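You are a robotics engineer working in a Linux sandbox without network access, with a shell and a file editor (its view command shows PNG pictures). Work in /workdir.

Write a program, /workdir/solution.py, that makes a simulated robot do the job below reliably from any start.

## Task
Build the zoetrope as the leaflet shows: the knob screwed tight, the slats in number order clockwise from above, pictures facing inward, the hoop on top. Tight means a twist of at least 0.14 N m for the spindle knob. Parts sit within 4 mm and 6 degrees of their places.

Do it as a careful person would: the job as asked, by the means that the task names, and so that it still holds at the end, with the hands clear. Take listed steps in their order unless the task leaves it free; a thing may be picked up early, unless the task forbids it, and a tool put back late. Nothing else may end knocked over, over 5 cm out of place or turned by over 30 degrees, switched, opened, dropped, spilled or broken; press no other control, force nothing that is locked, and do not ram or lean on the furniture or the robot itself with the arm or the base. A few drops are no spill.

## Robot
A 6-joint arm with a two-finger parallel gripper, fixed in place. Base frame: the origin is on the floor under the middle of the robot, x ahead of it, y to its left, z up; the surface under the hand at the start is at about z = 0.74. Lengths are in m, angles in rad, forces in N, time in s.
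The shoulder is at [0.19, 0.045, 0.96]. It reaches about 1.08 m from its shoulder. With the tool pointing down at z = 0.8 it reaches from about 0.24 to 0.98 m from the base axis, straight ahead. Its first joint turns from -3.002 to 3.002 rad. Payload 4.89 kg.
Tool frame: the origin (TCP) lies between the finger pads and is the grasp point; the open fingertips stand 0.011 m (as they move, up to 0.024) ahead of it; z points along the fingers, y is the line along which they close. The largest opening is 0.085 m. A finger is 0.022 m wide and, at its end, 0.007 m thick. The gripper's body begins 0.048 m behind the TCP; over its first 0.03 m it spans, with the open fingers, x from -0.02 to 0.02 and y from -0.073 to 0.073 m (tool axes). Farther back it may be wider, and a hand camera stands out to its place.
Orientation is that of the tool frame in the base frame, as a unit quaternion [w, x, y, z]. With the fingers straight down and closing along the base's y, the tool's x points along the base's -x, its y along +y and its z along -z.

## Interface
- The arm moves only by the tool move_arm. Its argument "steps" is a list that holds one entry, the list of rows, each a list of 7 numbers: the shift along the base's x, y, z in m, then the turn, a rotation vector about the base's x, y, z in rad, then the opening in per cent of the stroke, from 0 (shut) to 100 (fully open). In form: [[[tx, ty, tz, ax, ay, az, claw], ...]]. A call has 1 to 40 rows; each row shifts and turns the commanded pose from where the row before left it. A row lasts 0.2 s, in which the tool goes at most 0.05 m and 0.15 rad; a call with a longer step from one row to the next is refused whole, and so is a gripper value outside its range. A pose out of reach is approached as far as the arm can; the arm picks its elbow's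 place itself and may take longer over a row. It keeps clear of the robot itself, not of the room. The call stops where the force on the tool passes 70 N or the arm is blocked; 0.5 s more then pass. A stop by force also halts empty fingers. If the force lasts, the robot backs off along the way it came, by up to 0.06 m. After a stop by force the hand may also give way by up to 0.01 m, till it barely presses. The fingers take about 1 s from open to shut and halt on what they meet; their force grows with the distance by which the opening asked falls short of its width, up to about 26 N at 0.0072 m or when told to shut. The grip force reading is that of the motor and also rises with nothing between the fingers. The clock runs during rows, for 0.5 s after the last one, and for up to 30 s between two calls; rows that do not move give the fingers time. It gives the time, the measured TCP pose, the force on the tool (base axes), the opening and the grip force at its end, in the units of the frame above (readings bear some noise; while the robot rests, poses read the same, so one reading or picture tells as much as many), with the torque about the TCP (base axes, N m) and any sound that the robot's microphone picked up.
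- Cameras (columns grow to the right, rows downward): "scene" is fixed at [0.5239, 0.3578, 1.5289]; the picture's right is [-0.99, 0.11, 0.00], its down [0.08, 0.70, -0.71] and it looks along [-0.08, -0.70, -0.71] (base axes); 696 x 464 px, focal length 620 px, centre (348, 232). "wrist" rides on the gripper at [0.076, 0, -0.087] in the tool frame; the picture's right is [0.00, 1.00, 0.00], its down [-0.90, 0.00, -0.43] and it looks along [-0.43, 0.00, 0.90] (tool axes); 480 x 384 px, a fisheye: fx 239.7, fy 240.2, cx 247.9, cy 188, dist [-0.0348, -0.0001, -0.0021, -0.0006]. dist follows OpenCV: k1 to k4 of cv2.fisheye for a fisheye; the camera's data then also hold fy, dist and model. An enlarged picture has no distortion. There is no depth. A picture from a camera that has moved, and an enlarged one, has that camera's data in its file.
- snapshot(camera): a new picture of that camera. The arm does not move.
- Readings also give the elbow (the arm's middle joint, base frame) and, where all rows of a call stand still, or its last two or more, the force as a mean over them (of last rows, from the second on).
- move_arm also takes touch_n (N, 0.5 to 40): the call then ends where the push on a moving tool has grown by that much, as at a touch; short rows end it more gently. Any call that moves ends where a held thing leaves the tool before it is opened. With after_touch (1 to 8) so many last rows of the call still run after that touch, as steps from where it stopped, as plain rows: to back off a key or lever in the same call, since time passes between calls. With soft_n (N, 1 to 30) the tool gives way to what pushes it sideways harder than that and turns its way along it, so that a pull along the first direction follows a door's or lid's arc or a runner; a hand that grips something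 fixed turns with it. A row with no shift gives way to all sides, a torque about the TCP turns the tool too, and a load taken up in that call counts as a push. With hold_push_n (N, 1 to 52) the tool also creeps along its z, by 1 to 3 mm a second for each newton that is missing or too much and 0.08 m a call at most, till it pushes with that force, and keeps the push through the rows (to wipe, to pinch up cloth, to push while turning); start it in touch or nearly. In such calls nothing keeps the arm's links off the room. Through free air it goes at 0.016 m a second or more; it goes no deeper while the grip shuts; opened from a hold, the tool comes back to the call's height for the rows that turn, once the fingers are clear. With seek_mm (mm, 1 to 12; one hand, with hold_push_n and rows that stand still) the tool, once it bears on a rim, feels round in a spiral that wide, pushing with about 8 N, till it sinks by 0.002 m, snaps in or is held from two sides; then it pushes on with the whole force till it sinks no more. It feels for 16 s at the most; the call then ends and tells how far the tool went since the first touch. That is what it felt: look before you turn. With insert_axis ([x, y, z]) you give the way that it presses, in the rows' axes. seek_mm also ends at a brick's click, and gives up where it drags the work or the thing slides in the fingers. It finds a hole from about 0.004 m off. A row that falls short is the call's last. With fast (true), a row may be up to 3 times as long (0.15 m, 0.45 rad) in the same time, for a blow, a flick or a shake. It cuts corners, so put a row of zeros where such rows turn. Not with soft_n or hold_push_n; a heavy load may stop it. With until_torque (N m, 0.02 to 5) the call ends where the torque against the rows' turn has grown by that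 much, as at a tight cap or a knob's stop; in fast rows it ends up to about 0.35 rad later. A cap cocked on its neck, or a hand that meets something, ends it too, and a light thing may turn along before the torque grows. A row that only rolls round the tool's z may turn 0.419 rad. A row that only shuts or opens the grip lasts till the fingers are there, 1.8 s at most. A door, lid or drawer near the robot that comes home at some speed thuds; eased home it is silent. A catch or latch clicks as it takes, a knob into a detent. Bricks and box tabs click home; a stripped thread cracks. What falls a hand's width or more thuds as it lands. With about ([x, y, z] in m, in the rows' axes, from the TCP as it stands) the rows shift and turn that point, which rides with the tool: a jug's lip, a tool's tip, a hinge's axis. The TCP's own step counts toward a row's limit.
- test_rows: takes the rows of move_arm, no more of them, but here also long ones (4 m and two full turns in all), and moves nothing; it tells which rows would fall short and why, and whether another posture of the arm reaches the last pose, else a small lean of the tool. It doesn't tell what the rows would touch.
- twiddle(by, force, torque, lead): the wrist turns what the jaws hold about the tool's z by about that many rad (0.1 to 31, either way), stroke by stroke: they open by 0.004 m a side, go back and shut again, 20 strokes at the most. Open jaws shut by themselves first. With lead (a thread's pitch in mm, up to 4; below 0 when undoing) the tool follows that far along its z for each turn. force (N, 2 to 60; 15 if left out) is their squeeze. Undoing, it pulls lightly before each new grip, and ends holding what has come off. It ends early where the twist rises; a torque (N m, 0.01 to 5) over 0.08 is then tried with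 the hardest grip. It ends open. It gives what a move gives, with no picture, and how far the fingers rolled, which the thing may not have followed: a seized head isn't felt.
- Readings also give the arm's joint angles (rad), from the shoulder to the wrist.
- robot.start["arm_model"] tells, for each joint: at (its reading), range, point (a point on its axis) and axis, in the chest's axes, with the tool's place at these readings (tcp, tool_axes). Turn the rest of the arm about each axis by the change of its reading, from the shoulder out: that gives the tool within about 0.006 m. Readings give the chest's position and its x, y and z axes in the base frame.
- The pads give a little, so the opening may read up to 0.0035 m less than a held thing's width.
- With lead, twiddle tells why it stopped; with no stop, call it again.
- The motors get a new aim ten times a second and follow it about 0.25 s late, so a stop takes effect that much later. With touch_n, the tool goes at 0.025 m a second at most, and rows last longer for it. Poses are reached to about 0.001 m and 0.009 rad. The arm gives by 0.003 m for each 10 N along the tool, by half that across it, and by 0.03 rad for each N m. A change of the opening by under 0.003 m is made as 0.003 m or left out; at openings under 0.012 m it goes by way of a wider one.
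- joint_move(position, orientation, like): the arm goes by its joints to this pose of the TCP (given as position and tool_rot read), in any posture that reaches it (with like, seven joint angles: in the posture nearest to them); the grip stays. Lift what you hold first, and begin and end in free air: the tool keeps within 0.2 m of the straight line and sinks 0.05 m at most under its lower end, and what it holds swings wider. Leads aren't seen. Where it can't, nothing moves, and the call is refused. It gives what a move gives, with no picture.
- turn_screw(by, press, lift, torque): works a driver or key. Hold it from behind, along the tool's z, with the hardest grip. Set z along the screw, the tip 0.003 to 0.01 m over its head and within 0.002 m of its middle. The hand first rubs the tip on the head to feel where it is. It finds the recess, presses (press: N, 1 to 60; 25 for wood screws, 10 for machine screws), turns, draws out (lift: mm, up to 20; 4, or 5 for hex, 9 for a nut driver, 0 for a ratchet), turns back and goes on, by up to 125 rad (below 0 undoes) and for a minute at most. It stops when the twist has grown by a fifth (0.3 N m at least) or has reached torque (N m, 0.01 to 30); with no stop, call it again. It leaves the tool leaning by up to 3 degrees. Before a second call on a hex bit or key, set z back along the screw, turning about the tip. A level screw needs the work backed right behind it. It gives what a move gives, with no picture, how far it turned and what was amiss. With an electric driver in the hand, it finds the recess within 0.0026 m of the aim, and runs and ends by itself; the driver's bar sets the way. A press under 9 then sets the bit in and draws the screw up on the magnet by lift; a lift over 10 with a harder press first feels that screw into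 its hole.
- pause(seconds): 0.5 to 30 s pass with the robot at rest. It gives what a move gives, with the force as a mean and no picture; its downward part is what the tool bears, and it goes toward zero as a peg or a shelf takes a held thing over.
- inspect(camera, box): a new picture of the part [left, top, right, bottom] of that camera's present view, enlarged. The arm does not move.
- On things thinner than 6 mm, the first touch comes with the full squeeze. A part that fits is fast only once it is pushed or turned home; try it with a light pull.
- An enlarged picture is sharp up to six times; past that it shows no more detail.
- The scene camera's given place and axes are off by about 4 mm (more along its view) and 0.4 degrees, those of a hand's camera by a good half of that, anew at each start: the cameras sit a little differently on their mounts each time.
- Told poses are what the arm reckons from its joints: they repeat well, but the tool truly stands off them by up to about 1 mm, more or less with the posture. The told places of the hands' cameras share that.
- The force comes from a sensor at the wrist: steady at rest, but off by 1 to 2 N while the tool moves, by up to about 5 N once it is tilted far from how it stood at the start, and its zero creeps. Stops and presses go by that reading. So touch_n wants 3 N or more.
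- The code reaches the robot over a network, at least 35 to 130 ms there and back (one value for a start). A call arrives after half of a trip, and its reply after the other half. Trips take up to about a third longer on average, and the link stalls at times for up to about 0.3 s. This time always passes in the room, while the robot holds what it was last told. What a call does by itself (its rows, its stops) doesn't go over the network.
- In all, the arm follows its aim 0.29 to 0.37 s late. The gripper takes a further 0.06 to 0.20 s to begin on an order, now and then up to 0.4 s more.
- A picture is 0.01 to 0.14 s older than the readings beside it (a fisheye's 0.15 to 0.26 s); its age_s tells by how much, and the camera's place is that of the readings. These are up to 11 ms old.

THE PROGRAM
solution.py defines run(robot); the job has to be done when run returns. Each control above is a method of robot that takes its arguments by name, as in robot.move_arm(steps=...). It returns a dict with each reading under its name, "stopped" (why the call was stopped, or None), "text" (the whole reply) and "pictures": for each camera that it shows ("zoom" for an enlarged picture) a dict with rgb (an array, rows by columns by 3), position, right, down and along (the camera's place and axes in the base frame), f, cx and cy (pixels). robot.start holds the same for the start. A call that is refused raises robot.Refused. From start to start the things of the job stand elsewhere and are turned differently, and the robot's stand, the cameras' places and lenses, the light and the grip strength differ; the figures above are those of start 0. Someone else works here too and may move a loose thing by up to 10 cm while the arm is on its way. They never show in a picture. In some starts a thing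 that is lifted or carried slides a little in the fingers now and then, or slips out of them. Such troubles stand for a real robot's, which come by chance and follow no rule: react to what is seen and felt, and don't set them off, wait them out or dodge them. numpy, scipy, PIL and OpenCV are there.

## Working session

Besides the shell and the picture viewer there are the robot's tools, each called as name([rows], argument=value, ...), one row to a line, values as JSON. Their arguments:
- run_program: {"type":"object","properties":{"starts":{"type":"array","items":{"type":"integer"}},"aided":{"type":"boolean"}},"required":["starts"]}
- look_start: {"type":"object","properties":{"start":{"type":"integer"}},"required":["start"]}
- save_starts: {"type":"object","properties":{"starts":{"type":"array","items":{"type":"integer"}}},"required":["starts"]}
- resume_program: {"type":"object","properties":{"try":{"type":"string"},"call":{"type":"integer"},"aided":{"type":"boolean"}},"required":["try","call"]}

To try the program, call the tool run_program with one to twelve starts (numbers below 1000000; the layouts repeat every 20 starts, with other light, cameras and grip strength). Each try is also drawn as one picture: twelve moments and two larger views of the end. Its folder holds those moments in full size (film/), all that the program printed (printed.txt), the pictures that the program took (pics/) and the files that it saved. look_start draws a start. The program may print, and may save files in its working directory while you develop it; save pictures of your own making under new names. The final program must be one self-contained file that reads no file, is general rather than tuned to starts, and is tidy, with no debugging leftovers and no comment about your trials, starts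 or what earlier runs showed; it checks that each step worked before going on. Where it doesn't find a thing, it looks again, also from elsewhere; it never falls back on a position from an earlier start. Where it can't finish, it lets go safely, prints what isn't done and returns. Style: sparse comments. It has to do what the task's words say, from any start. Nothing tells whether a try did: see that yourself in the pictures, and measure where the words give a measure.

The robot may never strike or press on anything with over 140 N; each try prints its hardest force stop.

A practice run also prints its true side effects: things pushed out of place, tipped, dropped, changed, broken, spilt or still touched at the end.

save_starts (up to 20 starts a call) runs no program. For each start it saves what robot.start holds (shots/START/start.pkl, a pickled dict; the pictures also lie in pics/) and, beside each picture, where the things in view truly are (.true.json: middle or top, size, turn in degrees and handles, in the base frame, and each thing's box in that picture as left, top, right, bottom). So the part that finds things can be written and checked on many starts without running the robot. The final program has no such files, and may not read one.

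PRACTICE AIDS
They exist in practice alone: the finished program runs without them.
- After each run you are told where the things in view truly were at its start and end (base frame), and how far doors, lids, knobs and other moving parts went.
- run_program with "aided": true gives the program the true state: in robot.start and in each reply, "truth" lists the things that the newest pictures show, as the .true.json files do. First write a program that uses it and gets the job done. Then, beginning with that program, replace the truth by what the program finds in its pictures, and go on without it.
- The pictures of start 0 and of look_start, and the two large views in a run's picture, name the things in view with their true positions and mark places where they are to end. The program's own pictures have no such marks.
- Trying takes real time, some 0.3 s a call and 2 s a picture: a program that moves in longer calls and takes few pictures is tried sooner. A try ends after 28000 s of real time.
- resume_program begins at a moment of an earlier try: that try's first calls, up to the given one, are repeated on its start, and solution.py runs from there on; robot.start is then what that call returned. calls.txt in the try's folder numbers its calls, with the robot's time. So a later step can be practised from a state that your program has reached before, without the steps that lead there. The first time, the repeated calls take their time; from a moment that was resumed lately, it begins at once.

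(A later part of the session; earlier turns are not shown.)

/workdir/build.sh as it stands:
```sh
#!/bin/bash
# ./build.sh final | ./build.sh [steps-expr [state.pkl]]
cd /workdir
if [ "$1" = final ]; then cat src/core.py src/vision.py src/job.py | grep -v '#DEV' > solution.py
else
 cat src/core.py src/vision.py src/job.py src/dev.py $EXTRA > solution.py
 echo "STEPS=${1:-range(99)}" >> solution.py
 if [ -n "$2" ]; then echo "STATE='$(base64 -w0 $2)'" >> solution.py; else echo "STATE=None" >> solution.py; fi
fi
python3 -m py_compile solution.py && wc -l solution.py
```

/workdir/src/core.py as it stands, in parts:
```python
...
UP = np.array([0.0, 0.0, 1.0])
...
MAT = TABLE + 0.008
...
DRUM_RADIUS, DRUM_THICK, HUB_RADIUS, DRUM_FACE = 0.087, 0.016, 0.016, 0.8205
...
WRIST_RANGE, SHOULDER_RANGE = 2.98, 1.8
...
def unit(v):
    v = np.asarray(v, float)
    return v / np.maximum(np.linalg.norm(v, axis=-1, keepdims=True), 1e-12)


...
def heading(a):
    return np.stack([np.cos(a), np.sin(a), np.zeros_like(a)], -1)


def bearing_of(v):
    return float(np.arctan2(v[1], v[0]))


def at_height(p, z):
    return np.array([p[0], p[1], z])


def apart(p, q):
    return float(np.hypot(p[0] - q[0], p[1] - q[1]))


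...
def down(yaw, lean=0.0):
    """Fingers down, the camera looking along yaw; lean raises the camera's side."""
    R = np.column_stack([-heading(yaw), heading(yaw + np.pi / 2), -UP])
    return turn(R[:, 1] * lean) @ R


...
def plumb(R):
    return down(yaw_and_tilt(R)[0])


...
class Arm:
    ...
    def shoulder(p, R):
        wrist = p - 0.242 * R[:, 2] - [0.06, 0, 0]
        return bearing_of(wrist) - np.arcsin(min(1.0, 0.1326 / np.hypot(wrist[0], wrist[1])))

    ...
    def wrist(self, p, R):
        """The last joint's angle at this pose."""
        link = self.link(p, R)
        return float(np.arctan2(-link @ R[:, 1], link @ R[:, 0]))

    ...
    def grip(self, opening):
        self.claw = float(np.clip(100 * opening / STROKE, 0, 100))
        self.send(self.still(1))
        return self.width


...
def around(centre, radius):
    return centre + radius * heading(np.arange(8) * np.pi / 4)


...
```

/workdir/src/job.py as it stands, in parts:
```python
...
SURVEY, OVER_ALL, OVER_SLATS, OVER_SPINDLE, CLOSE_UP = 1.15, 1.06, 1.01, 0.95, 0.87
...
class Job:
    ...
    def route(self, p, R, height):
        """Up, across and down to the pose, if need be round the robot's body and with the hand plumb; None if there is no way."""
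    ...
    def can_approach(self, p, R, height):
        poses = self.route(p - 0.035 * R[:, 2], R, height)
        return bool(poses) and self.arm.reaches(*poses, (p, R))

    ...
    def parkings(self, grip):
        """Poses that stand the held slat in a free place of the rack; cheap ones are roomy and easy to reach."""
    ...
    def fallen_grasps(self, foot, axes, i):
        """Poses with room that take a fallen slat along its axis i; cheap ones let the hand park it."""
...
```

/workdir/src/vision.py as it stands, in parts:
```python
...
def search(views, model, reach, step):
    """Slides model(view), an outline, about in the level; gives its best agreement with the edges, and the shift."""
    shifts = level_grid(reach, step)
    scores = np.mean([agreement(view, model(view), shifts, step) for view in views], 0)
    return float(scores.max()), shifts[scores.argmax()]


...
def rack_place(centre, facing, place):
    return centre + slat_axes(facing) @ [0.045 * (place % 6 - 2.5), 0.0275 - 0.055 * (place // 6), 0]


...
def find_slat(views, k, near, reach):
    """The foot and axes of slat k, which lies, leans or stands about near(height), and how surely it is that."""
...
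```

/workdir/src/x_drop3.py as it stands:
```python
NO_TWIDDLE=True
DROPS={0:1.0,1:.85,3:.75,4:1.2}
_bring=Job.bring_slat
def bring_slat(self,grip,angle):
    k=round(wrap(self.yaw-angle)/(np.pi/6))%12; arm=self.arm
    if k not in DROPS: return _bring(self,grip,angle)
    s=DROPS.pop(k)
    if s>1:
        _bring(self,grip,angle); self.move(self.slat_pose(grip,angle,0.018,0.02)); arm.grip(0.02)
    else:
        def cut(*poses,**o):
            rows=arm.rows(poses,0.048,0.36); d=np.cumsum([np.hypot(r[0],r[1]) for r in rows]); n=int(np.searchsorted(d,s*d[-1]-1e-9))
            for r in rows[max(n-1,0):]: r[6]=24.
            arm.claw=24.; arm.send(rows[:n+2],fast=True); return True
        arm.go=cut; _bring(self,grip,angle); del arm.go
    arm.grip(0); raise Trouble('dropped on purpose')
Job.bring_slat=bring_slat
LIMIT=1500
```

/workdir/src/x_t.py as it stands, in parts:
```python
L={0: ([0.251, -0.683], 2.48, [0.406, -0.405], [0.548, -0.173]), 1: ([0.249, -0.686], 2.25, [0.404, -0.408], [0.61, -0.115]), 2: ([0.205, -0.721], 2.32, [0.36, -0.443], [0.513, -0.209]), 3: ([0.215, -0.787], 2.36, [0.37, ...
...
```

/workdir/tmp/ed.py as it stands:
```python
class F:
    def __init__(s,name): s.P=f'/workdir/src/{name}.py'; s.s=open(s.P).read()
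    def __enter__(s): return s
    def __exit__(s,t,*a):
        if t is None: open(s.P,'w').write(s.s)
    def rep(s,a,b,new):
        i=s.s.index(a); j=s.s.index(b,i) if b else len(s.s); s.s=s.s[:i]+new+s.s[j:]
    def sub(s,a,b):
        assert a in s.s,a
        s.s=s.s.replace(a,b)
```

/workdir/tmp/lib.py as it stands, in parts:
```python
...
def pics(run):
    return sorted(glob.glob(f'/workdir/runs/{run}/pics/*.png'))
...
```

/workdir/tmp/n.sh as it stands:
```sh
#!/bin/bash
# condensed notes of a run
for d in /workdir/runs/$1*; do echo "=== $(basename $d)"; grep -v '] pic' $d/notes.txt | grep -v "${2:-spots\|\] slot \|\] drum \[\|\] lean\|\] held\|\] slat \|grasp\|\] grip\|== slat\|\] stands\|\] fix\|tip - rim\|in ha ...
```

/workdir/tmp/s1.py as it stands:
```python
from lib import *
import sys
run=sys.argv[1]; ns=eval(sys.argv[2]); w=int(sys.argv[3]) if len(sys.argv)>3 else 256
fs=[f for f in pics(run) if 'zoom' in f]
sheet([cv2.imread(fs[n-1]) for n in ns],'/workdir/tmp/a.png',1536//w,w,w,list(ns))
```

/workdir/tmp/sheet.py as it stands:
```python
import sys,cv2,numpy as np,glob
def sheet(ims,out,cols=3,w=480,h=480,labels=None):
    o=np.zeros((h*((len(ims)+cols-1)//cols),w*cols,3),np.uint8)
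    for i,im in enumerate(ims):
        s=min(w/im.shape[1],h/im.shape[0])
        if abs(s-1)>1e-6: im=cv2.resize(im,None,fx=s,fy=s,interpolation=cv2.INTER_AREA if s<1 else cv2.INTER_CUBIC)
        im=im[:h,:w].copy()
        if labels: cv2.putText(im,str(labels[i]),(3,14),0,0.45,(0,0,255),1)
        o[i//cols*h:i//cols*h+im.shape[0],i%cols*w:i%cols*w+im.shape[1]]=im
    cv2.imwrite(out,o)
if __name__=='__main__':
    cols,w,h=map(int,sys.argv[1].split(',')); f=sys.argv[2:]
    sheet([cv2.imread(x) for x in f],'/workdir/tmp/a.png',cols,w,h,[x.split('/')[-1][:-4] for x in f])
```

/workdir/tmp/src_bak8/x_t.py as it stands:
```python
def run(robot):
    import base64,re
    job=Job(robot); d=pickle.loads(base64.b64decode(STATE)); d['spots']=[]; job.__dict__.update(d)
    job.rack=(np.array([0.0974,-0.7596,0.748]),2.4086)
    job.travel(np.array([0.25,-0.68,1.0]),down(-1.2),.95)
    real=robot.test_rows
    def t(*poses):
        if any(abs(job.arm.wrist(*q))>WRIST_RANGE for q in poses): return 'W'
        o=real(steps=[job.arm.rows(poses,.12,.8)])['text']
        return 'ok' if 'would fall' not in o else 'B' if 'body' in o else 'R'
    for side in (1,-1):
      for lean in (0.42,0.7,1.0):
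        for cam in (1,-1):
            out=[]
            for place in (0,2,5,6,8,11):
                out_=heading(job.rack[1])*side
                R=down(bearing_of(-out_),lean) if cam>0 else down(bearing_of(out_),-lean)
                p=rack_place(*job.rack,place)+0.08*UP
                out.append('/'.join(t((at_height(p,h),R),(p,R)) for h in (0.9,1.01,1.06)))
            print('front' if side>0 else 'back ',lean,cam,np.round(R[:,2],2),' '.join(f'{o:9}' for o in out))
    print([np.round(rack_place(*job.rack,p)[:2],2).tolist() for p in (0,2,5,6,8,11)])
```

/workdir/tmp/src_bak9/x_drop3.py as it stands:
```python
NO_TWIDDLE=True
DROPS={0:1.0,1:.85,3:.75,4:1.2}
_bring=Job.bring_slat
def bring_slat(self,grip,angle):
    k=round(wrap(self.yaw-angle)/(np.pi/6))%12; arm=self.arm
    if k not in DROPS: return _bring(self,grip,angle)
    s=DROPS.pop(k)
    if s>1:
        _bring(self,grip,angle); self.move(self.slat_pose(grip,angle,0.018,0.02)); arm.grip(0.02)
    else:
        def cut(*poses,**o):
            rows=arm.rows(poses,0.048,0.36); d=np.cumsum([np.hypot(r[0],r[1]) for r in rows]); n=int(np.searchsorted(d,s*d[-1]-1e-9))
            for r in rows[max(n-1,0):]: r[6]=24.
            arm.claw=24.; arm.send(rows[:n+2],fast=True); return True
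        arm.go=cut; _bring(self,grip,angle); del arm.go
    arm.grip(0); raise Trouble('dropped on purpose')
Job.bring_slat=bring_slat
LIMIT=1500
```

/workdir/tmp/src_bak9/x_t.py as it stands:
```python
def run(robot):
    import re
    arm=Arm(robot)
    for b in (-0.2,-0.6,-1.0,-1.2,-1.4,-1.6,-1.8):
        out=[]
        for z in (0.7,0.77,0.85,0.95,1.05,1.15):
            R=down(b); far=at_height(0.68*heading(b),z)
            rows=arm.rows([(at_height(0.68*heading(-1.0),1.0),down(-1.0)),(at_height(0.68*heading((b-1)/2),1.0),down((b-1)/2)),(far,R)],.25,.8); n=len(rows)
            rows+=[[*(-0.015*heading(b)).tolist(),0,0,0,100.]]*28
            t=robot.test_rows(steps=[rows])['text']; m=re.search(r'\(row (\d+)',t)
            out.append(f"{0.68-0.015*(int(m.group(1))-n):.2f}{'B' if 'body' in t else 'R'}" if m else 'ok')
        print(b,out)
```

run_program(starts=[129], aided=true)

```text
start 129: the program ran to its end; ended at 27 s after 532 calls; force stops 0; side effects: none; picture: runs/049_start129/film.png
truly, at the start (base frame, m): wooden column middle [0.499, -0.441, 0.763], turned 103.0 degrees; brass collar middle [0.624, -0.247, 0.752], turned -70.0 degrees; ball bearing middle [0.614, -0.408, 0.744], turned -8.0 degrees; drum floor middle [0.439, -0.24, 0.762], turned 49.0 degrees; brass collar middle [0.196, -0.37, 0.744], turned 76.0 degrees; picture slat middle [0.134, -0.762, 0.793], turned -132.0 degrees; picture slat middle [0.122, -0.692, 0.793], turned -132.0 degrees; picture slat middle [0.074, -0.829, 0.793], turned -132.0 degrees; picture slat middle [0.003, -0.826, 0.793], turned -132.0 degrees; picture slat middle [0.063, -0.759, 0.793], turned -132.0 degrees; picture slat middle [0.104, -0.796, 0.793], turned -132.0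 degrees; picture slat middle [0.152, -0.658, 0.793], turned -132.0 degrees; picture slat middle [0.163, -0.728, 0.793], turned -132.0 degrees; picture slat middle [0.033, -0.793, 0.793], turned -132.0 degrees; picture slat middle [0.044, -0.863, 0.793], turned -132.0 degrees; picture slat middle [0.092, -0.725, 0.793], turned -132.0 degrees
truly, at the end (base frame, m): wooden column middle [0.499, -0.441, 0.763], turned 103.0 degrees; brass collar middle [0.624, -0.247, 0.752], turned -70.0 degrees; ball bearing middle [0.614, -0.408, 0.744], turned -8.0 degrees; drum floor middle [0.439, -0.24, 0.762], turned 49.0 degrees; brass collar middle [0.196, -0.37, 0.744], turned 76.0 degrees; picture slat middle [0.134, -0.762, 0.793], turned -132.0 degrees; picture slat middle [0.122, -0.692, 0.793], turned -132.0 degrees; picture slat middle [0.074, -0.829, 0.793], turned -132.0 degrees; picture slat middle [0.003, -0.826, 0.793], turned -132.0 degrees; picture slat middle [0.063, -0.759, 0.793], turned -132.0 degrees; picture slat middle [0.104, -0.796, 0.793], turned -132.0 degrees; picture slat middle [0.152, -0.658, 0.793], turned -132.0 degrees; picture slat middle [0.163, -0.728, 0.793], turned -132.0 degrees; picture slat middle [0.033, -0.793, 0.793], turned -132.0 degrees; picture slat middle [0.044, -0.863, 0.793], turned -132.0 degrees; picture slat middle [0.092, -0.725, 0.793], turned -132.0 degrees
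9 lean -0.47 -0.076 7f++ 0f-- 1f-- 6f++ 8f++ 2f-- 9f++ 3f-- 181
15 lean 0.03 -0.085  132
17 lean -0.47 -0.076 6f-+ 7f++ 0f-- 8f++ 1f-- 9f++ 2f-- 10f++ 219
```

```bash
cd /workdir; cp tmp/L.txt src/x_t.py; cat >> src/x_t.py <<'E'
def run(robot):
    import re
    job=Job(robot); arm=job.arm
    def why(*poses):
        if any(abs(arm.wrist(*q))>WRIST_RANGE for q in poses): return 'W'
        rows=arm.rows(poses,.12,.8); t=robot.test_rows(steps=[rows])['text']
        if 'would fall short' not in t: return '+'
        if len(N)<2: N.append(1); print(t)
        m=int(re.search(r'\(row (\d+)',t).group(1)); i=next(i for i in range(len(poses)) if len(arm.rows(poses[:i+1],.12,.8))>=m-1)
        return ('B' if 'body' in t else 'R')+str(i)
    N=[]
    for s in (15,):
        c,f,b,sp=L[s]; rack=at_height(c,MAT),f
        for place in (0,2,5,7,10):
            out=[]
            for lean in (.5,.8,1.1):
                for z in (.88,.905,.93,.96):
                    R=down(f,lean); p=rack_place(*rack,place)+.078*UP-.015*R[:,2]
                    s0=at_height(sp,1.06),down(bearing_of(sp))
                    out.append(why(s0,(at_height(p,1.06),plumb(R)),(at_height(p,z),plumb(R)),(at_height(p,z),R),(p,R)))
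                out.append(f'({arm.shoulder(p,R):.2f}) |')
            print(s,place,*out)
E
EXTRA=src/x_t.py ./build.sh
```

```text
1952 solution.py
```

run_program(starts=[129], aided=true)

```text
start 129: the program ran to its end; ended at 3 s after 60 calls; force stops 0; side effects: none; picture: runs/050_start129/film.png
truly, at the start (base frame, m): wooden column middle [0.499, -0.441, 0.763], turned 103.0 degrees; brass collar middle [0.624, -0.247, 0.752], turned -70.0 degrees; ball bearing middle [0.614, -0.408, 0.744], turned -8.0 degrees; drum floor middle [0.439, -0.24, 0.762], turned 49.0 degrees; brass collar middle [0.196, -0.37, 0.744], turned 76.0 degrees; picture slat middle [0.134, -0.762, 0.793], turned -132.0 degrees; picture slat middle [0.122, -0.692, 0.793], turned -132.0 degrees; picture slat middle [0.074, -0.829, 0.793], turned -132.0 degrees; picture slat middle [0.003, -0.826, 0.793], turned -132.0 degrees; picture slat middle [0.063, -0.759, 0.793], turned -132.0 degrees; picture slat middle [0.104, -0.796, 0.793], turned -132.0 degrees; picture slat middle [0.152, -0.658, 0.793], turned -132.0 degrees; picture slat middle [0.163, -0.728, 0.793], turned -132.0 degrees; picture slat middle [0.033, -0.793, 0.793], turned -132.0 degrees; picture slat middle [0.044, -0.863, 0.793], turned -132.0 degrees; picture slat middle [0.092, -0.725, 0.793], turned -132.0 degrees
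truly, at the end (base frame, m): wooden column middle [0.499, -0.441, 0.763], turned 103.0 degrees; brass collar middle [0.624, -0.247, 0.752], turned -70.0 degrees; ball bearing middle [0.614, -0.408, 0.744], turned -8.0 degrees; drum floor middle [0.439, -0.24, 0.762], turned 49.0 degrees; brass collar middle [0.196, -0.37, 0.744], turned 76.0 degrees; picture slat middle [0.134, -0.762, 0.793], turned -132.0 degrees; picture slat middle [0.122, -0.692, 0.793], turned -132.0 degrees; picture slat middle [0.074, -0.829, 0.793], turned -132.0 degrees; picture slat middle [0.003, -0.826, 0.793], turned -132.0 degrees; picture slat middle [0.063, -0.759, 0.793], turned -132.0 degrees; picture slat middle [0.104, -0.796, 0.793], turned -132.0 degrees; picture slat middle [0.152, -0.658, 0.793], turned -132.0 degrees; picture slat middle [0.163, -0.728, 0.793], turned -132.0 degrees; picture slat middle [0.033, -0.793, 0.793], turned -132.0 degrees; picture slat middle [0.044, -0.863, 0.793], turned -132.0 degrees; picture slat middle [0.092, -0.725, 0.793], turned -132.0 degrees
15 0 + + + + (-1.93) | + + + + (-2.00) | + + + + (-2.06) |
would fall short: row 16, 17 (row 16: the arm would meet the robot's body; short by 0.0 m and 0.052 rad; another posture of the arm reaches the last pose)
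would fall short: row 19, 20, 21, 22 (row 19: the arm would meet the robot's body; short by 0.0 m and 0.157 rad; another posture of the arm reaches the last pose)
15 2 + + + + (-1.88) | + + + B3 (-1.97) | + + B3 B3 (-2.04) |
15 5 + + + + (-1.79) | + + + + (-1.89) | + B3 B3 B3 (-1.97) |
15 7 + + + + (-1.83) | + + + + (-1.91) | + + + + (-1.97) |
15 10 + + + + (-1.74) | + + + + (-1.83) | + + + + (-1.90) |
```

```bash
cd /workdir; cp tmp/L.txt src/x_t.py; cat >> src/x_t.py <<'E'
def run(robot):
    import re
    job=Job(robot); arm=job.arm; real=arm.aim; OUT=[]
    def why(*poses):
        if any(abs(arm.wrist(*q))>WRIST_RANGE for q in poses): return 'W'
        rows=arm.rows(poses,.12,.8)
        try: t=robot.test_rows(steps=[rows])['text']
        except robot.Refused as e: return 'X'+str(e)[:40]
        if 'would fall short' not in t: return '+'
        m=int(re.search(r'\(row (\d+)',t).group(1)); i=next(i for i in range(len(poses)) if len(arm.rows(poses[:i+1],.12,.8))>=m-1)
        return ('B' if 'body' in t else re.search(r'\(row \d+: (.{12})',t).group(1))+f'{i}/{len(poses)}'
    def reaches(*poses):
        fake=arm.aim; arm.aim=real
        try: w=why(fake,*poses); OUT.append(w); return w=='+'
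        finally: arm.aim=fake
    arm.reaches=reaches
    for s in (15,):
        c,f,b,sp=L[s]; job.rack=at_height(c,MAT),f; job.base=job.drum=at_height(b,DRUM_FACE); job.spare=at_height(sp,MAT); job.hoop=job.rack[0]+.22*heading(f); job.yaw=0; job.standing=set(range(11))
        z=-unit(job.spare*[1,1,0]); axes=np.column_stack([np.cross(UP,z),UP,z]); foot=job.spare+.002*UP-.045*z
        arm.aim=at_height(job.spare,.95),down(bearing_of(job.spare)); job.places={}
        job.can_park=lambda g: True
        for _,p,R in job.fallen_grasps(foot,axes,0):
          lean=np.arcsin(R[2,0]); grip=(foot-p)@R,R.T@axes
          if min(abs(lean+.57),abs(lean-.87))>.02: continue
          for _,q,Q in job.parkings(grip)[:5]:
            place=min(range(12),key=lambda i:apart(rack_place(*job.rack,i),q+Q@grip[0])); OUT.clear()
            print(round(lean,2),place,round(np.arcsin(Q[2,0]),2),np.round(q,3),job.can_approach(q,Q,OVER_SLATS),OUT)
E
EXTRA=src/x_t.py ./build.sh
```

```text
1957 solution.py
```

run_program(starts=[129], aided=true)

```text
start 129: the program ran to its end; ended at 3 s after 52 calls; force stops 0; side effects: none; picture: runs/051_start129/film.png
truly, at the start (base frame, m): wooden column middle [0.499, -0.441, 0.763], turned 103.0 degrees; brass collar middle [0.624, -0.247, 0.752], turned -70.0 degrees; ball bearing middle [0.614, -0.408, 0.744], turned -8.0 degrees; drum floor middle [0.439, -0.24, 0.762], turned 49.0 degrees; brass collar middle [0.196, -0.37, 0.744], turned 76.0 degrees; picture slat middle [0.134, -0.762, 0.793], turned -132.0 degrees; picture slat middle [0.122, -0.692, 0.793], turned -132.0 degrees; picture slat middle [0.074, -0.829, 0.793], turned -132.0 degrees; picture slat middle [0.003, -0.826, 0.793], turned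 -132.0 degrees; picture slat middle [0.063, -0.759, 0.793], turned -132.0 degrees; picture slat middle [0.104, -0.796, 0.793], turned -132.0 degrees; picture slat middle [0.152, -0.658, 0.793], turned -132.0 degrees; picture slat middle [0.163, -0.728, 0.793], turned -132.0 degrees; picture slat middle [0.033, -0.793, 0.793], turned -132.0 degrees; picture slat middle [0.044, -0.863, 0.793], turned -132.0 degrees; picture slat middle [0.092, -0.725, 0.793], turned -132.0 degrees
truly, at the end (base frame, m): wooden column middle [0.499, -0.441, 0.763], turned 103.0 degrees; brass collar middle [0.624, -0.247, 0.752], turned -70.0 degrees; ball bearing middle [0.614, -0.408, 0.744], turned -8.0 degrees; drum floor middle [0.439, -0.24, 0.762], turned 49.0 degrees; brass collar middle [0.196, -0.37, 0.744], turned 76.0 degrees; picture slat middle [0.134, -0.762, 0.793], turned -132.0 degrees; picture slat middle [0.122, -0.692, 0.793], turned -132.0 degrees; picture slat middle [0.074, -0.829, 0.793], turned -132.0 degrees; picture slat middle [0.003, -0.826, 0.793], turned -132.0 degrees; picture slat middle [0.063, -0.759, 0.793], turned -132.0 degrees; picture slat middle [0.104, -0.796, 0.793], turned -132.0 degrees; picture slat middle [0.152, -0.658, 0.793], turned -132.0 degrees; picture slat middle [0.163, -0.728, 0.793], turned -132.0 degrees; picture slat middle [0.033, -0.793, 0.793], turned -132.0 degrees; picture slat middle [0.044, -0.863, 0.793], turned -132.0 degrees; picture slat middle [0.092, -0.725, 0.793], turned -132.0 degrees
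-0.57 7 1.0 [ 0.07  -0.819  0.826] True ['B2/4', 'B2/6', 'B4/6', '+', '+', '+']
-0.57 1 1.0 [ 0.028 -0.784  0.826] False ['B2/4', 'B2/6', 'B4/6', '+', 'B4/6', 'B6/8', 'B6/8']
-0.57 8 1.0 [ 0.099 -0.785  0.826] True ['B2/4', 'B2/6', 'B4/6', '+', '+', '+']
-0.57 0 1.0 [-0.001 -0.818  0.826] False ['B2/4', 'B2/6', 'B4/6', '+', 'B4/6', 'B4/8', 'B6/8']
-0.57 6 1.0 [ 0.041 -0.854  0.826] True ['B2/4', 'B2/6', 'B4/6', '+', '+', '+']
0.87 8 -0.7 [ 0.101 -0.786  0.834] True ['+', '+']
0.87 1 -0.7 [ 0.029 -0.785  0.834] False ['B2/4', 'B2/6', 'B4/6', '+', 'B4/6', 'B6/8', 'B6/8']
0.87 2 -0.7 [ 0.059 -0.751  0.834] False ['B2/4', 'B3/6', 'B4/6', '+', 'B4/6', 'B6/8', 'B6/8']
0.87 9 -0.7 [ 0.13  -0.752  0.834] True ['+', '+']
0.87 7 -0.7 [ 0.072 -0.821  0.834] True ['+', '+']
```

```bash
cd /workdir/tmp; cat > e.py <<'E'
from ed import F
with F('job') as f:
    f.sub("""        under = -np.sign(axes[2, 1 - i]) * axes[:, 1 - i]
""","""        under = -np.sign((UP + 0.3 * unit((foot - self.drum) * [1, 1, 0])) @ axes[:, 1 - i]) * axes[:, 1 - i]
""")
    f.sub("""            if axes[2, 2] > 0.95:
                return foot, axes
""","""            if axes[2, 2] > 0.95 and (foot[2] > DRUM_FACE - 0.02 or apart(foot, self.drum) > DRUM_RADIUS + 0.05):
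                return foot, axes
""")
    f.sub("around(self.spare, 0.09)], key=lambda p: min([0.085]","around(self.spare, 0.105)], key=lambda p: min([0.095]")
    f.sub("if not parks and i == 0 and apart(self.strays[k], spare) < 0.005:","if self.places and not parks and i == 0 and apart(self.strays[k], spare) < 0.005:")
    f.sub('''"""Lays the held slat there, its foot away from the robot; held by its faces, it is left to tip flat."""''',
          '''"""Lays the held slat there, its top end within easy reach; held by its faces, it is left to tip flat."""''')
    f.sub("""                    options.append((axes[:, 2] @ unit(place * [1, 1, 0]), centre""","""                    cost = 5 * abs(apart(place + 0.15 * axes[:, 2], [0, 0]) - 0.6) + self.dice.uniform(0, 0.2)
                    options.append((cost, centre""")
    f.sub("""                if not found and find_slat([view], k, partial(view.onto, spot), 0.012)[2] > 0.45:""",
          """                if not found and in_reach(spot) and find_slat([view], k, partial(view.onto, spot), 0.012)[2] > 0.45:""")
    f.sub("sorted((p for p in grid if 0.3 < apart(p, [0, 0]) < 0.95), key","sorted(filter(in_reach, grid), key")
    f.sub("""class Job:
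""",'''def in_reach(place):
    return 0.3 < apart(place, [0, 0]) < 0.95


class Job:
''')
    f.sub("""             *slats,
""","""             *slats,
             *slats,
""")
    f.sub("for _, p, R in self.parkings(grip)[:4])","for _, p, R in self.parkings(grip)[:5])")
E
python3 e.py; cd ..; tmp/n.sh 044_start129 'zzzz\|spots' | grep -n 'TROUBLE\|==' | tail -22 | cut -c1-80
EXTRA=src/x_drop3.py ./build.sh 'range(7,34)' runs/042_start129/state7.pkl
```

```text
114:809,95 TROUBLE the fingers met something
115:811,95 == slat 5 929
120:826,98 TROUBLE the fingers met something
121:828,98 == slat 6 944
132:857,102 == slat 7 978
141:880,105 == slat 8 1007
151:907,108 == slat 9 1039
160:929,111 == slat 10 1065
169:955,114 == slat 11 1096
179:979,117 == slat 12 1125
188:1005,120 == the full round of slats 1155
193:1048,132 TROUBLE it is not to be seen
194:1050,132 == the full round of slats 1240
201:1101,146 TROUBLE it is not to be seen
202:1103,146 == the full round of slats 1330
207:1170,154 TROUBLE the arm cannot look there
208:1172,154 == the full round of slats 1378
218:1240,174 TROUBLE it is not to be seen
219:1242,174 == the full round of slats 1498
225:1291,188 TROUBLE it is not to be seen
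226:1293,188 == the full round of slats 1589
233:1348,204 TROUBLE it is not to be seen
1953 solution.py
```

resume_program(try="042_start129", call=188, aided=true)

```text
start 129: the program ran to its end; ended at 1470 s after 1500 calls; force stops 0; side effects: none; picture: runs/052_start129/film.png
truly, at the start (base frame, m): wooden column middle [0.499, -0.441, 0.763], turned 103.0 degrees; brass collar middle [0.624, -0.247, 0.752], turned -70.0 degrees; ball bearing middle [0.614, -0.408, 0.744], turned -8.0 degrees; drum floor middle [0.439, -0.24, 0.762], turned 49.0 degrees; brass collar middle [0.196, -0.37, 0.744], turned 76.0 degrees; picture slat middle [0.134, -0.762, 0.793], turned -132.0 degrees; picture slat middle [0.122, -0.692, 0.793], turned -132.0 degrees; picture slat middle [0.074, -0.829, 0.793], turned -132.0 degrees; picture slat middle [0.003, -0.826, 0.793], turned -132.0 degrees; picture slat middle [0.063, -0.759, 0.793], turned -132.0 degrees; picture slat middle [0.104, -0.796, 0.793], turned -132.0 degrees; picture slat middle [0.152, -0.658, 0.793], turned -132.0 degrees; picture slat middle [0.163, -0.728, 0.793], turned -132.0 degrees; picture slat middle [0.033, -0.793, 0.793], turned -132.0 degrees; picture slat middle [0.044, -0.863, 0.793], turned -132.0 degrees; picture slat middle [0.092, -0.725, 0.793], turned -132.0 degrees
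truly, at the end (base frame, m): drum floor middle [0.26, -0.481, 0.819], turned 15.0 degrees; picture slat middle [0.207, -0.533, 0.854], turned 135.0 degrees; picture slat middle [0.188, -0.499, 0.854], turned 105.0 degrees; picture slat middle [0.189, -0.461, 0.854], turned 74.0 degrees; picture slat middle [-0.089, -0.626, 0.765], turned 152.0 degrees; picture slat middle [0.242, -0.409, 0.854], turned 15.0 degrees; picture slat middle [0.332, -0.462, 0.854], turned -76.0 degrees; picture slat middle [0.313, -0.535, 0.854], turned -135.0 degrees; picture slat middle [0.278, -0.553, 0.854], turned -165.0 degrees; picture slat middle [0.24, -0.552, 0.854], turned 165.0 degrees; top hoop middle [-0.083, -0.631, 0.755], turned -55.0 degrees; slat board middle [0.022, -0.693, 0.751], turned -132.0 degrees; zoetrope foot middle [0.26, -0.481, 0.799], turned -135.0 degrees; zoetrope leaflet middle [0.46, -0.729, 0.873], turned -143.0 degrees
Trouble with slat 1: dropped on purpose
Trouble with slat 1: no free place of the rack is in reach
Trouble with slat 2: dropped on purpose
Trouble with slat 4: dropped on purpose
Trouble with slat 4: it is not to be seen
Trouble with slat 4: it is not to be seen
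Trouble with slat 4: the arm cannot look there
Trouble with slat 4: the arm cannot look there
Trouble with slat 4: it is not to be seen
Trouble with slat 5: dropped on purpose
Trouble with slat 4: the arm cannot look there
Trouble with slat 4: the arm cannot look there
limit
```

```bash
cd /workdir; tmp/n.sh 052 'zzzz\|spots\|\] slots\|\] slat \|\] held\|\] slot \|\] drum \[\|lean 0 \|\] grip 0.0039\|stands\|count' | cut -c1-90 | head -130
```

```text
=== 052_start129
0,0 == reading the slats' numbers 239
3,1 rough rack 0.7 [ 0.0877 -0.7532 0.748 ] 2.42
6,2 rack (array([ 0.0975, -0.7592, 0.748 ]), np.float64(2.4197614919414034)) [ 4 9 5 11 2 
6,2 == slat 1 244
20,3 TROUBLE dropped on purpose
23,3 == slat 1 261
35,7 loose [ 0.1529 -0.5282 0.7426] [ 0.031 -1. -0.007] 0.71
37,7 pose 2.39 lean 0.53 crowd 0.0 [ 0.147 -0.544 0.765]
41,7 grip 0.034 [ 0.3 -1.4 0.3] [2. 0. 0.6]
46,7 pose 0.25 lean 0.53 crowd 0.0 [ 0.42 -0.245 0.774]
57,9 loose [ 0.4376 -0.2407 0.7505] [-0. -1. 0.012] 0.83
59,9 pose 2.11 lean -0.03 crowd 0.0 [ 0.476 -0.23 0.771]
59,9 TROUBLE no free place of the rack is in reach
61,9 == slat 2 302
78,11 TROUBLE dropped on purpose
81,11 == slat 2 323
93,15 loose [ 0.1419 -0.4746 0.7426] [ 0.002 1. -0.005] 0.15
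102,18 loose [ 0.1086 -0.4843 0.7433] [-0.001 1. 0.002] 0.72
104,18 pose 2.2 lean 0.07 crowd 0.0 [ 0.128 -0.478 0.763]
108,18 grip 0.034 [0.3 0.1 0.4] [-0.5 1.4 2.6]
113,18 pose 0.24 lean 0.07 crowd 0.0 [ 0.533 -0.258 0.773]
124,20 loose [ 0.5432 -0.2405 0.7511] [-0.004 1. 0.009] 0.73
184,20 pose -0.53 lean 1.07 crowd 0.0 [ 0.521 -0.28 0.768]
190,20 grip 0.034 [0.5 0.9 0. ] [ 4.1 0.4 -2.5]
193,20 pose 2.91 lean -0.5 crowd 0.39 [ 0.108 -0.679 0.837]
197,21 gripped [-2.5 -0.4 0.5 -5.1 31.8 -0.7] 1.0
197,21 place 4 [-0.5 -0.5 0.6] 0.002 1.0
201,21 insert [ 0.41 0.2 14.07] [ 0.17 -0.28 1.77] [ 2. 0.6 -0.8]
222,22 insert [-0.29 -0.57 13.89] [ 0.2 -0.06 2.18] [0.5 1. 0.1]
226,23 == slat 3 427
248,25 insert [ 0.68 0.2 14.23] [0.58 0.22 2.03] [0.2 0.7 0.1]
252,26 == slat 4 457
266,27 TROUBLE dropped on purpose
269,27 == slat 4 475
282,31 loose [ 0.1506 -0.5565 0.8544] [ 0.021 -0.664 0.747] 0.12
298,36 loose [ 0.1915 -0.521 0.7888] [-0.045 -0.389 -0.92 ] 0.2
304,38 loose [ 0.2243 -0.5435 0.8654] [-0.004 -0.029 1. ] 0.27
313,41 loose [ 0.0053 -0.8106 0.7407] [-0.961 -0.274 0.025] 0.31
332,42 ASTRAY [-1.6 1.3 -1.1] {'fast': True}
337,44 TROUBLE it is not to be seen
339,44 == slat 4 589
352,48 loose [ 0.1524 -0.556 0.8537] [ 0.05 -0.666 0.744] 0.12
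368,53 loose [ 0.1916 -0.52 0.7875] [-0.047 -0.382 -0.923] 0.21
394,59 loose [ 0.5393 -0.5721 0.7786] [-0.036 0.44 0.897] 0.19
394,59 TROUBLE it is not to be seen
396,59 == slat 4 692
409,63 loose [ 0.1523 -0.5562 0.8537] [ 0.06 -0.669 0.741] 0.13
449,67 loose [-0.0312 -0.5232 0.8613] [-0.039 -0.47 0.882] 0.17
459,70 loose [ 0.1833 -0.5145 0.8061] [ 0.189 0.411 -0.892] 0.19
514,72 TROUBLE the arm cannot look there
516,72 == slat 4 773
529,76 loose [ 0.1519 -0.5564 0.8545] [ 0.059 -0.667 0.743] 0.12
545,81 loose [ 0.1893 -0.5262 0.8005] [-0.05 -0.383 -0.922] 0.21
551,83 loose [ 0.2247 -0.5438 0.8642] [-0.002 -0.024 1. ] 0.3
560,86 loose [ 0.0059 -0.81 0.7411] [-0.962 -0.272 0.019] 0.33
613,87 TROUBLE the arm cannot look there
615,87 == slat 4 867
617,87 ASTRAY [-0.7 1.8 -0.8] {'fast': True}
629,91 loose [ 0.1516 -0.5572 0.8559] [ 0.041 -0.671 0.741] 0.13
644,96 loose [ 0.2245 -0.5437 0.8649] [-0.003 -0.027 1. ] 0.28
651,98 loose [ 0.1913 -0.521 0.7893] [-0.048 -0.384 -0.922] 0.22
677,104 loose [ 0.5532 -0.5685 0.7861] [ 0.094 -0.452 0.887] 0.13
677,104 TROUBLE it is not to be seen
679,104 == slat 5 982
698,106 TROUBLE dropped on purpose
701,106 == slat 5 1006
713,110 loose [ 0.1692 -0.4812 0.7857] [-0.008 -0.042 0.999] 0.62
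982,110 pose -0.85 lean 0.0 crowd 0.0 [ 0.161 -0.481 0.838]
988,110 grip 0.034 [-0.7 0.2 -5.1] [0.2 1.2 0.8]
993,110 pose 2.36 lean 0.0 crowd 0.53 [ 0.129 -0.697 0.841]
997,111 gripped [ 1.5 -0.3 0.2 0.9 -57.6 -6.5] 0.86
997,111 place 4 [-0.6 -0.2 0.4] 0.0 1.0
998,111 ASTRAY [-0.5 0.7 -1.8] {}
1002,111 ASTRAY [ 0.5 -0.7 1.9] {}
1006,111 insert [ 0.88 -0.44 14.5 ] [ 0.63 -0.35 12.01] [0. 1. 1.]
1009,112 gripped [ 0.2 -0. -4.5 -0.4 0.1 -2.1] 0.87
1009,112 place 4 [-0.3 0.1 0.3] -0.002 0.92
1013,112 insert [ 0.12 -0.23 15.06] [ 0.26 -0.23 12.46] [-0.3 1.1 0.8]
1016,113 gripped [ 0.4 -0. -5.1 0.9 -0.6 -1.2] 0.91
1016,113 place 4 [ 0.2 -0.2 0.3] -0.001 0.83
1022,113 insert [ 0.29 0.56 14.5 ] [ 0.1 1.07 12.4 ] [-0.1 1.1 0.5]
1025,114 gripped [ 0.2 -0. -4.8 -0.9 -0.2 1.5] 0.91
1025,114 place 4 [-0.2 0.2 0.3] 0.0 0.92
1030,114 insert [ 0.08 -0.32 14.42] [-0.55 -0.23 2.55] [ 1. -0.6 1.2]
1051,115 insert [ 0.24 -0.45 15.52] [-0.24 0.06 0.92] [0.6 1. 0.4]
1055,116 == slat 6 1114
1077,118 insert [ 0.38 -0.27 14.54] [ 0.18 -0.21 1.44] [0.4 0.9 0.3]
1081,119 == slat 7 1144
1102,121 insert [-0.22 0.19 14.79] [-0.25 0.5 9.7 ] [0.1 0.7 0.6]
1108,122 insert [ 0.39 -0.13 14.8 ] [ 0.59 -0.49 1.5 ] [ 0. -0.7 2.7]
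1112,123 == slat 8 1179
1130,125 insert [-0.04 0.29 14.62] [-0.04 0.29 1.82] [0. 0.9 0.5]
1134,126 == slat 9 1204
1152,128 insert [ 0.27 0.09 14.73] [0.52 0.89 1.13] [0.1 0.8 0.1]
1156,129 == slat 10 1230
1178,131 insert [-0.38 0.41 15.06] [0. 0.31 1.66] [-0.2 -0.2 1.5]
1182,132 == slat 11 1259
1204,134 insert [-0.38 -0.03 14.82] [ 0.28 -0.03 1.92] [0.6 1.3 1. ]
1208,135 == slat 12 1288
1227,137 insert [ 0.39 -0.01 15.36] [ 0.04 -0.08 0.86] [0.5 1.3 0.4]
1231,138 == slat 1 1315
1237,140 loose [ 0.4378 -0.2405 0.7506] [-0.01 -1. 0.008] 0.83
1317,140 pose -0.56 lean 0.87 crowd 0.0 [ 0.477 -0.23 0.771]
1323,140 grip 0.034 [-0.6 -0.7 0.4] [-3.8 1.3 2.1]
1326,140 pose 0.6 lean -0.7 crowd 0.0 [ 0.179 -0.68 0.833]
1330,141 gripped [-0.9 -0.4 -0.1 -6.1 3.6 -2.1] 0.93
1330,141 place 11 [-1.5 -1.3 0.6] 0.002 1.0
1334,141 insert [-0.38 0.25 14.01] [-0.32 0.04 1.01] [ 2.6 0.8 -1.2]
1339,141 ASTRAY [ 1.3 1.4 -1.1] {'fast': True}
1356,142 insert [-0.27 -1.17 14.89] [-0.19 0.13 2. ] [0.6 1.7 0.4]
1359,143 == slat 2 1378
1359,143 == slat 3 1378
1359,143 == slat 4 1378
1369,146 loose [ 0.1515 -0.5563 0.8526] [-0.007 -0.654 0.757] 0.1
1379,149 loose [ 0.207 -0.541 0.7903] [ 0.094 -0.41 0.907] 0.11
1418,150 TROUBLE the arm cannot look there
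1420,150 == slat 4 1413
1433,154 loose [ 0.1417 -0.5542 0.8591] [-0.002 0.494 -0.87 ] 0.13
1442,157 loose [ 0.1383 -0.6634 0.7411] [-0.958 -0.286 -0.004] 0.3
1449,159 loose [ 0.2067 -0.5345 0.7792] [ 0.139 -0.441 0.887] 0.14
1488,160 TROUBLE the arm cannot look there
1490,160 == slat 4 1462
```

```bash
cd /workdir/tmp; grep -n 'p2[89]\]\|p3[0-9]\]\|p4[0-4]\]' ../runs/052_start129/notes.txt | grep pic | cut -c1-100 | awk '{print $2,$4,$5,$6}' | sed 's/\(\.[0-9][0-9][0-9]\)[0-9]*/\1/g' | tr '\n' ';'; python3 s1.py 052_start129 '[32,39,42,43,44,34]' 420
```

```text
p28] [0.294, -0.547, 1.049];p29] [0.029, -0.700, 1.029];p30] [0.096, -0.569, 0.949];p31] [0.104, -0.598, 0.949];p32] [0.136, -0.574, 1.149];p33] [0.058, -0.480, 1.149];p34] [0.258, -0.679, 1.148];p35] [0.164, -0.519, 0.949];p36] [0.172, -0.549, 0.949];p37] [0.256, -0.579, 0.949];p38] [0.201, -0.560, 0.949];p39] [0.096, -0.759, 1.148];p40] [0.017, -0.849, 0.948];p41] [-0.028, -0.814, 0.949];p42] [0.030, -0.578, 1.149];p43] [0.259, -0.28, 1.149];p44] [0.459, -0.479, 1.149];
```

View /workdir/tmp/a.png

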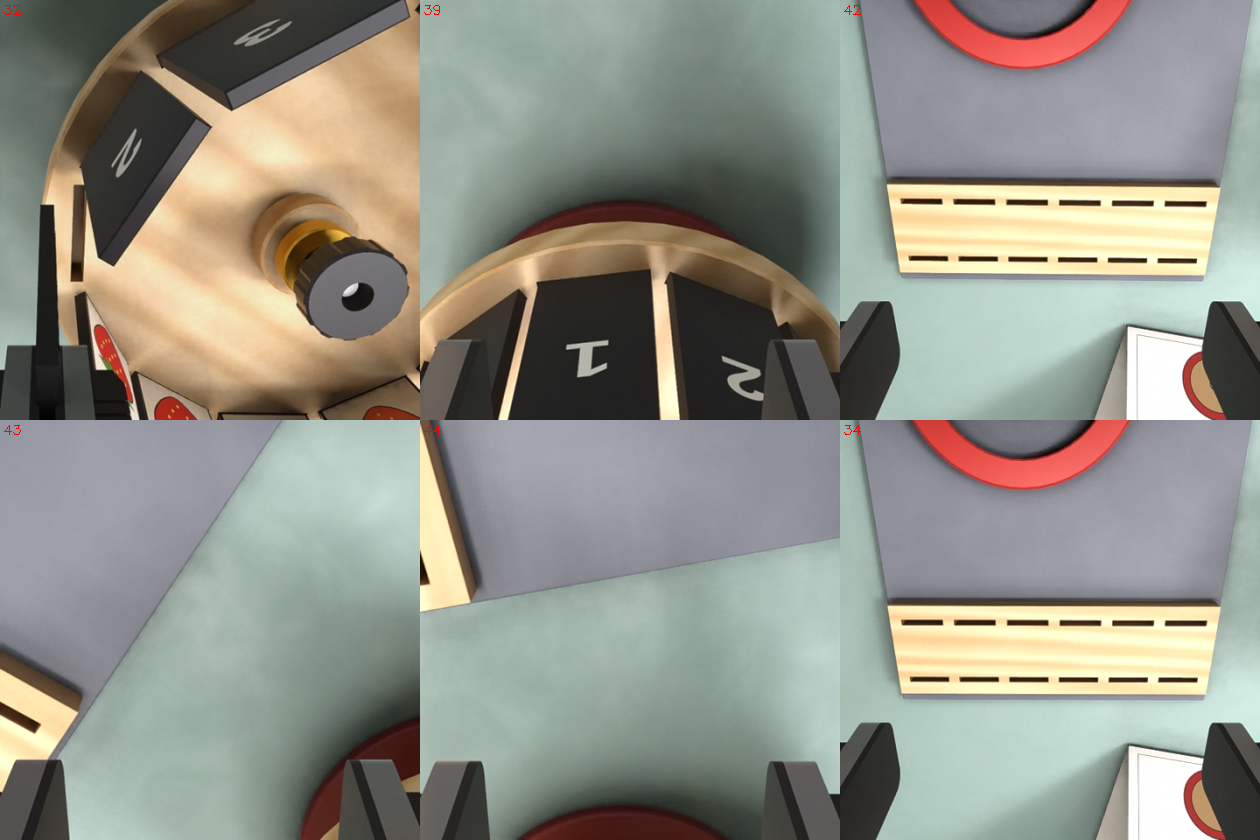

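```bash
cd /workdir/tmp; ls ../runs/052_start129/pics/*.png | xargs -n1 basename | tr '\n' ' '; ls ../runs/052_start129/film; python3 - <<'E'
from lib import *
for f in pics('052_start129'):
    j=json.load(open(f[:-4]+'.json'))
    if j['position'][0]<0.08 and j['position'][2]>1.1: print(os.path.basename(f),np.round(j['position'],2))
E
```

```text
1240_zoom.png 1253_zoom.png 1260_zoom.png 1269_zoom.png 1288_zoom.png 1300_zoom.png 1303_zoom.png 1315_zoom.png 1326_zoom.png 1329_zoom.png 1341_zoom.png 1350_zoom.png 1358_zoom.png 1361_zoom.png 1373_zoom.png 1380_zoom.png 1383_zoom.png 1395_zoom.png 1402_zoom.png 1405_zoom.png 1418_zoom.png 1429_zoom.png 1432_zoom.png 1444_zoom.png 1455_zoom.png 1458_zoom.png 1471_zoom.png 1479_zoom.png 1482_zoom.png 1485_zoom.png 1578_zoom.png 1597_zoom.png 1608_zoom.png 1611_zoom.png 1615_zoom.png 1618_zoom.png 1621_zoom.png 1625_zoom.png 1628_zoom.png 1631_zoom.png 1672_zoom.png 1675_zoom.png 1679_zoom.png 1682_zoom.png 1685_zoom.png 1688_zoom.png 1691_zoom.png 1696_zoom.png 1699_zoom.png 1702_zoom.png 1743_zoom.png 1746_zoom.png 1750_zoom.png 217_zoom.png 220_zoom.png 223_zoom.png 226_zoom.png 244_zoom.png 248_zoom.png 251_zoom.png 254_zoom.png 275_zoom.png 278_zoom.png 285_zoom.png 288_zoom.png 306_zoom.png 309_zoom.png 313_zoom.png 316_zoom.png 319_zoom.png 322_zoom.png 325_zoom.png 346_zoom.png 349_zoom.png 423_zoom.png 442_zoom.png 453_zoom.png 456_zoom.png 469_zoom.png 480_zoom.png 484_zoom.png 501_zoom.png 504_zoom.png 508_zoom.png 512_zoom.png 515_zoom.png 518_zoom.png 521_zoom.png 526_zoom.png 529_zoom.png 532_zoom.png 535_zoom.png 538_zoom.png 542_zoom.png 545_zoom.png 562_zoom.png 566_zoom.png 570_zoom.png 575_zoom.png 578_zoom.png 582_zoom.png 585_zoom.png 588_zoom.png 592_zoom.png 595_zoom.png 599_zoom.png 602_zoom.png 605_zoom.png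 616_zoom.png 619_zoom.png 622_zoom.png 625_zoom.png 630_zoom.png 635_zoom.png 638_zoom.png 642_zoom.png 645_zoom.png 648_zoom.png 651_zoom.png 676_zoom.png 686_zoom.png 689_zoom.png 693_zoom.png 696_zoom.png 699_zoom.png 710_zoom.png 757_zoom.png 760_zoom.png 764_zoom.png 767_zoom.png 770_zoom.png 773_zoom.png 777_zoom.png 781_zoom.png 784_zoom.png 787_zoom.png 790_zoom.png 793_zoom.png 796_zoom.png 799_zoom.png 817_zoom.png 859_zoom.png 862_zoom.png 866_zoom.png 869_zoom.png 872_zoom.png 875_zoom.png 879_zoom.png 882_zoom.png 885_zoom.png 889_zoom.png 892_zoom.png 895_zoom.png 905_zoom.png 909_zoom.png 912_zoom.png 915_zoom.png 919_zoom.png 924_zoom.png 927_zoom.png 947_zoom.png 950_zoom.png 953_zoom.png 956_zoom.png 00_239s.png
01_280s.png
02_330s.png
03_390s.png
04_460s.png
05_542s.png
06_687s.png
07_807s.png
08_952s.png
09_1114s.png
10_1303s.png
11_1470s.png
1303_zoom.png [-0.03 -0.65  1.12]
1329_zoom.png [-0.03 -0.65  1.12]
1361_zoom.png [-0.03 -0.65  1.12]
1383_zoom.png [-0.03 -0.65  1.12]
1405_zoom.png [-0.03 -0.65  1.12]
1432_zoom.png [-0.03 -0.65  1.12]
1458_zoom.png [-0.02 -0.65  1.12]
1611_zoom.png [-0.03 -0.65  1.12]
1631_zoom.png [ 0.05 -0.41  1.24]
1675_zoom.png [-0.03 -0.65  1.12]
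1702_zoom.png [ 0.05 -0.4   1.24]
1746_zoom.png [-0.03 -0.65  1.12]
217_zoom.png [-0.04 -0.64  1.12]
220_zoom.png [-0.08 -0.65  1.24]
223_zoom.png [-0.04 -0.64  1.12]
226_zoom.png [-0.03 -0.65  1.12]
248_zoom.png [-0.03 -0.65  1.12]
288_zoom.png [-0.03 -0.65  1.12]
309_zoom.png [-0.03 -0.65  1.12]
456_zoom.png [-0.03 -0.65  1.12]
484_zoom.png [-0.03 -0.65  1.12]
504_zoom.png [-0.03 -0.65  1.12]
518_zoom.png [ 0.05 -0.4   1.24]
562_zoom.png [ 0.04 -0.49  1.23]
578_zoom.png [-0.03 -0.65  1.12]
592_zoom.png [ 0.05 -0.4   1.24]
616_zoom.png [-0.01 -0.52  1.23]
638_zoom.png [-0.03 -0.65  1.12]
651_zoom.png [ 0.05 -0.4   1.24]
710_zoom.png [-0.01 -0.52  1.23]
760_zoom.png [-0.03 -0.65  1.12]
773_zoom.png [ 0.05 -0.4   1.24]
817_zoom.png [ 0.04 -0.49  1.23]
862_zoom.png [-0.03 -0.65  1.12]
875_zoom.png [ 0.05 -0.4   1.24]
905_zoom.png [-0.01 -0.52  1.23]
927_zoom.png [-0.03 -0.65  1.12]
950_zoom.png [-0.03 -0.65  1.12]
```

```bash
cd /workdir/tmp; sed -i 's|return sorted(glob.glob(f./workdir/runs/{run}/pics/\*.png.))|return sorted(glob.glob(f"/workdir/runs/{run}/pics/*.png"),key=lambda f:(int(os.path.basename(f).split("_")[0]),f))|' lib.py; python3 - <<'E'
from lib import *
ims=[cv2.resize(cv2.imread(f'../runs/052_start129/{n}.png'),(500,500)) for n in ('pics/562_zoom','pics/616_zoom')]
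f=cv2.imread('../runs/052_start129/film/05_542s.png'); f=cv2.resize(f,(int(500*f.shape[1]/f.shape[0]),500))
cv2.imwrite('a.png',np.hstack(ims+[f]))
E
```

```text
(no output)
```

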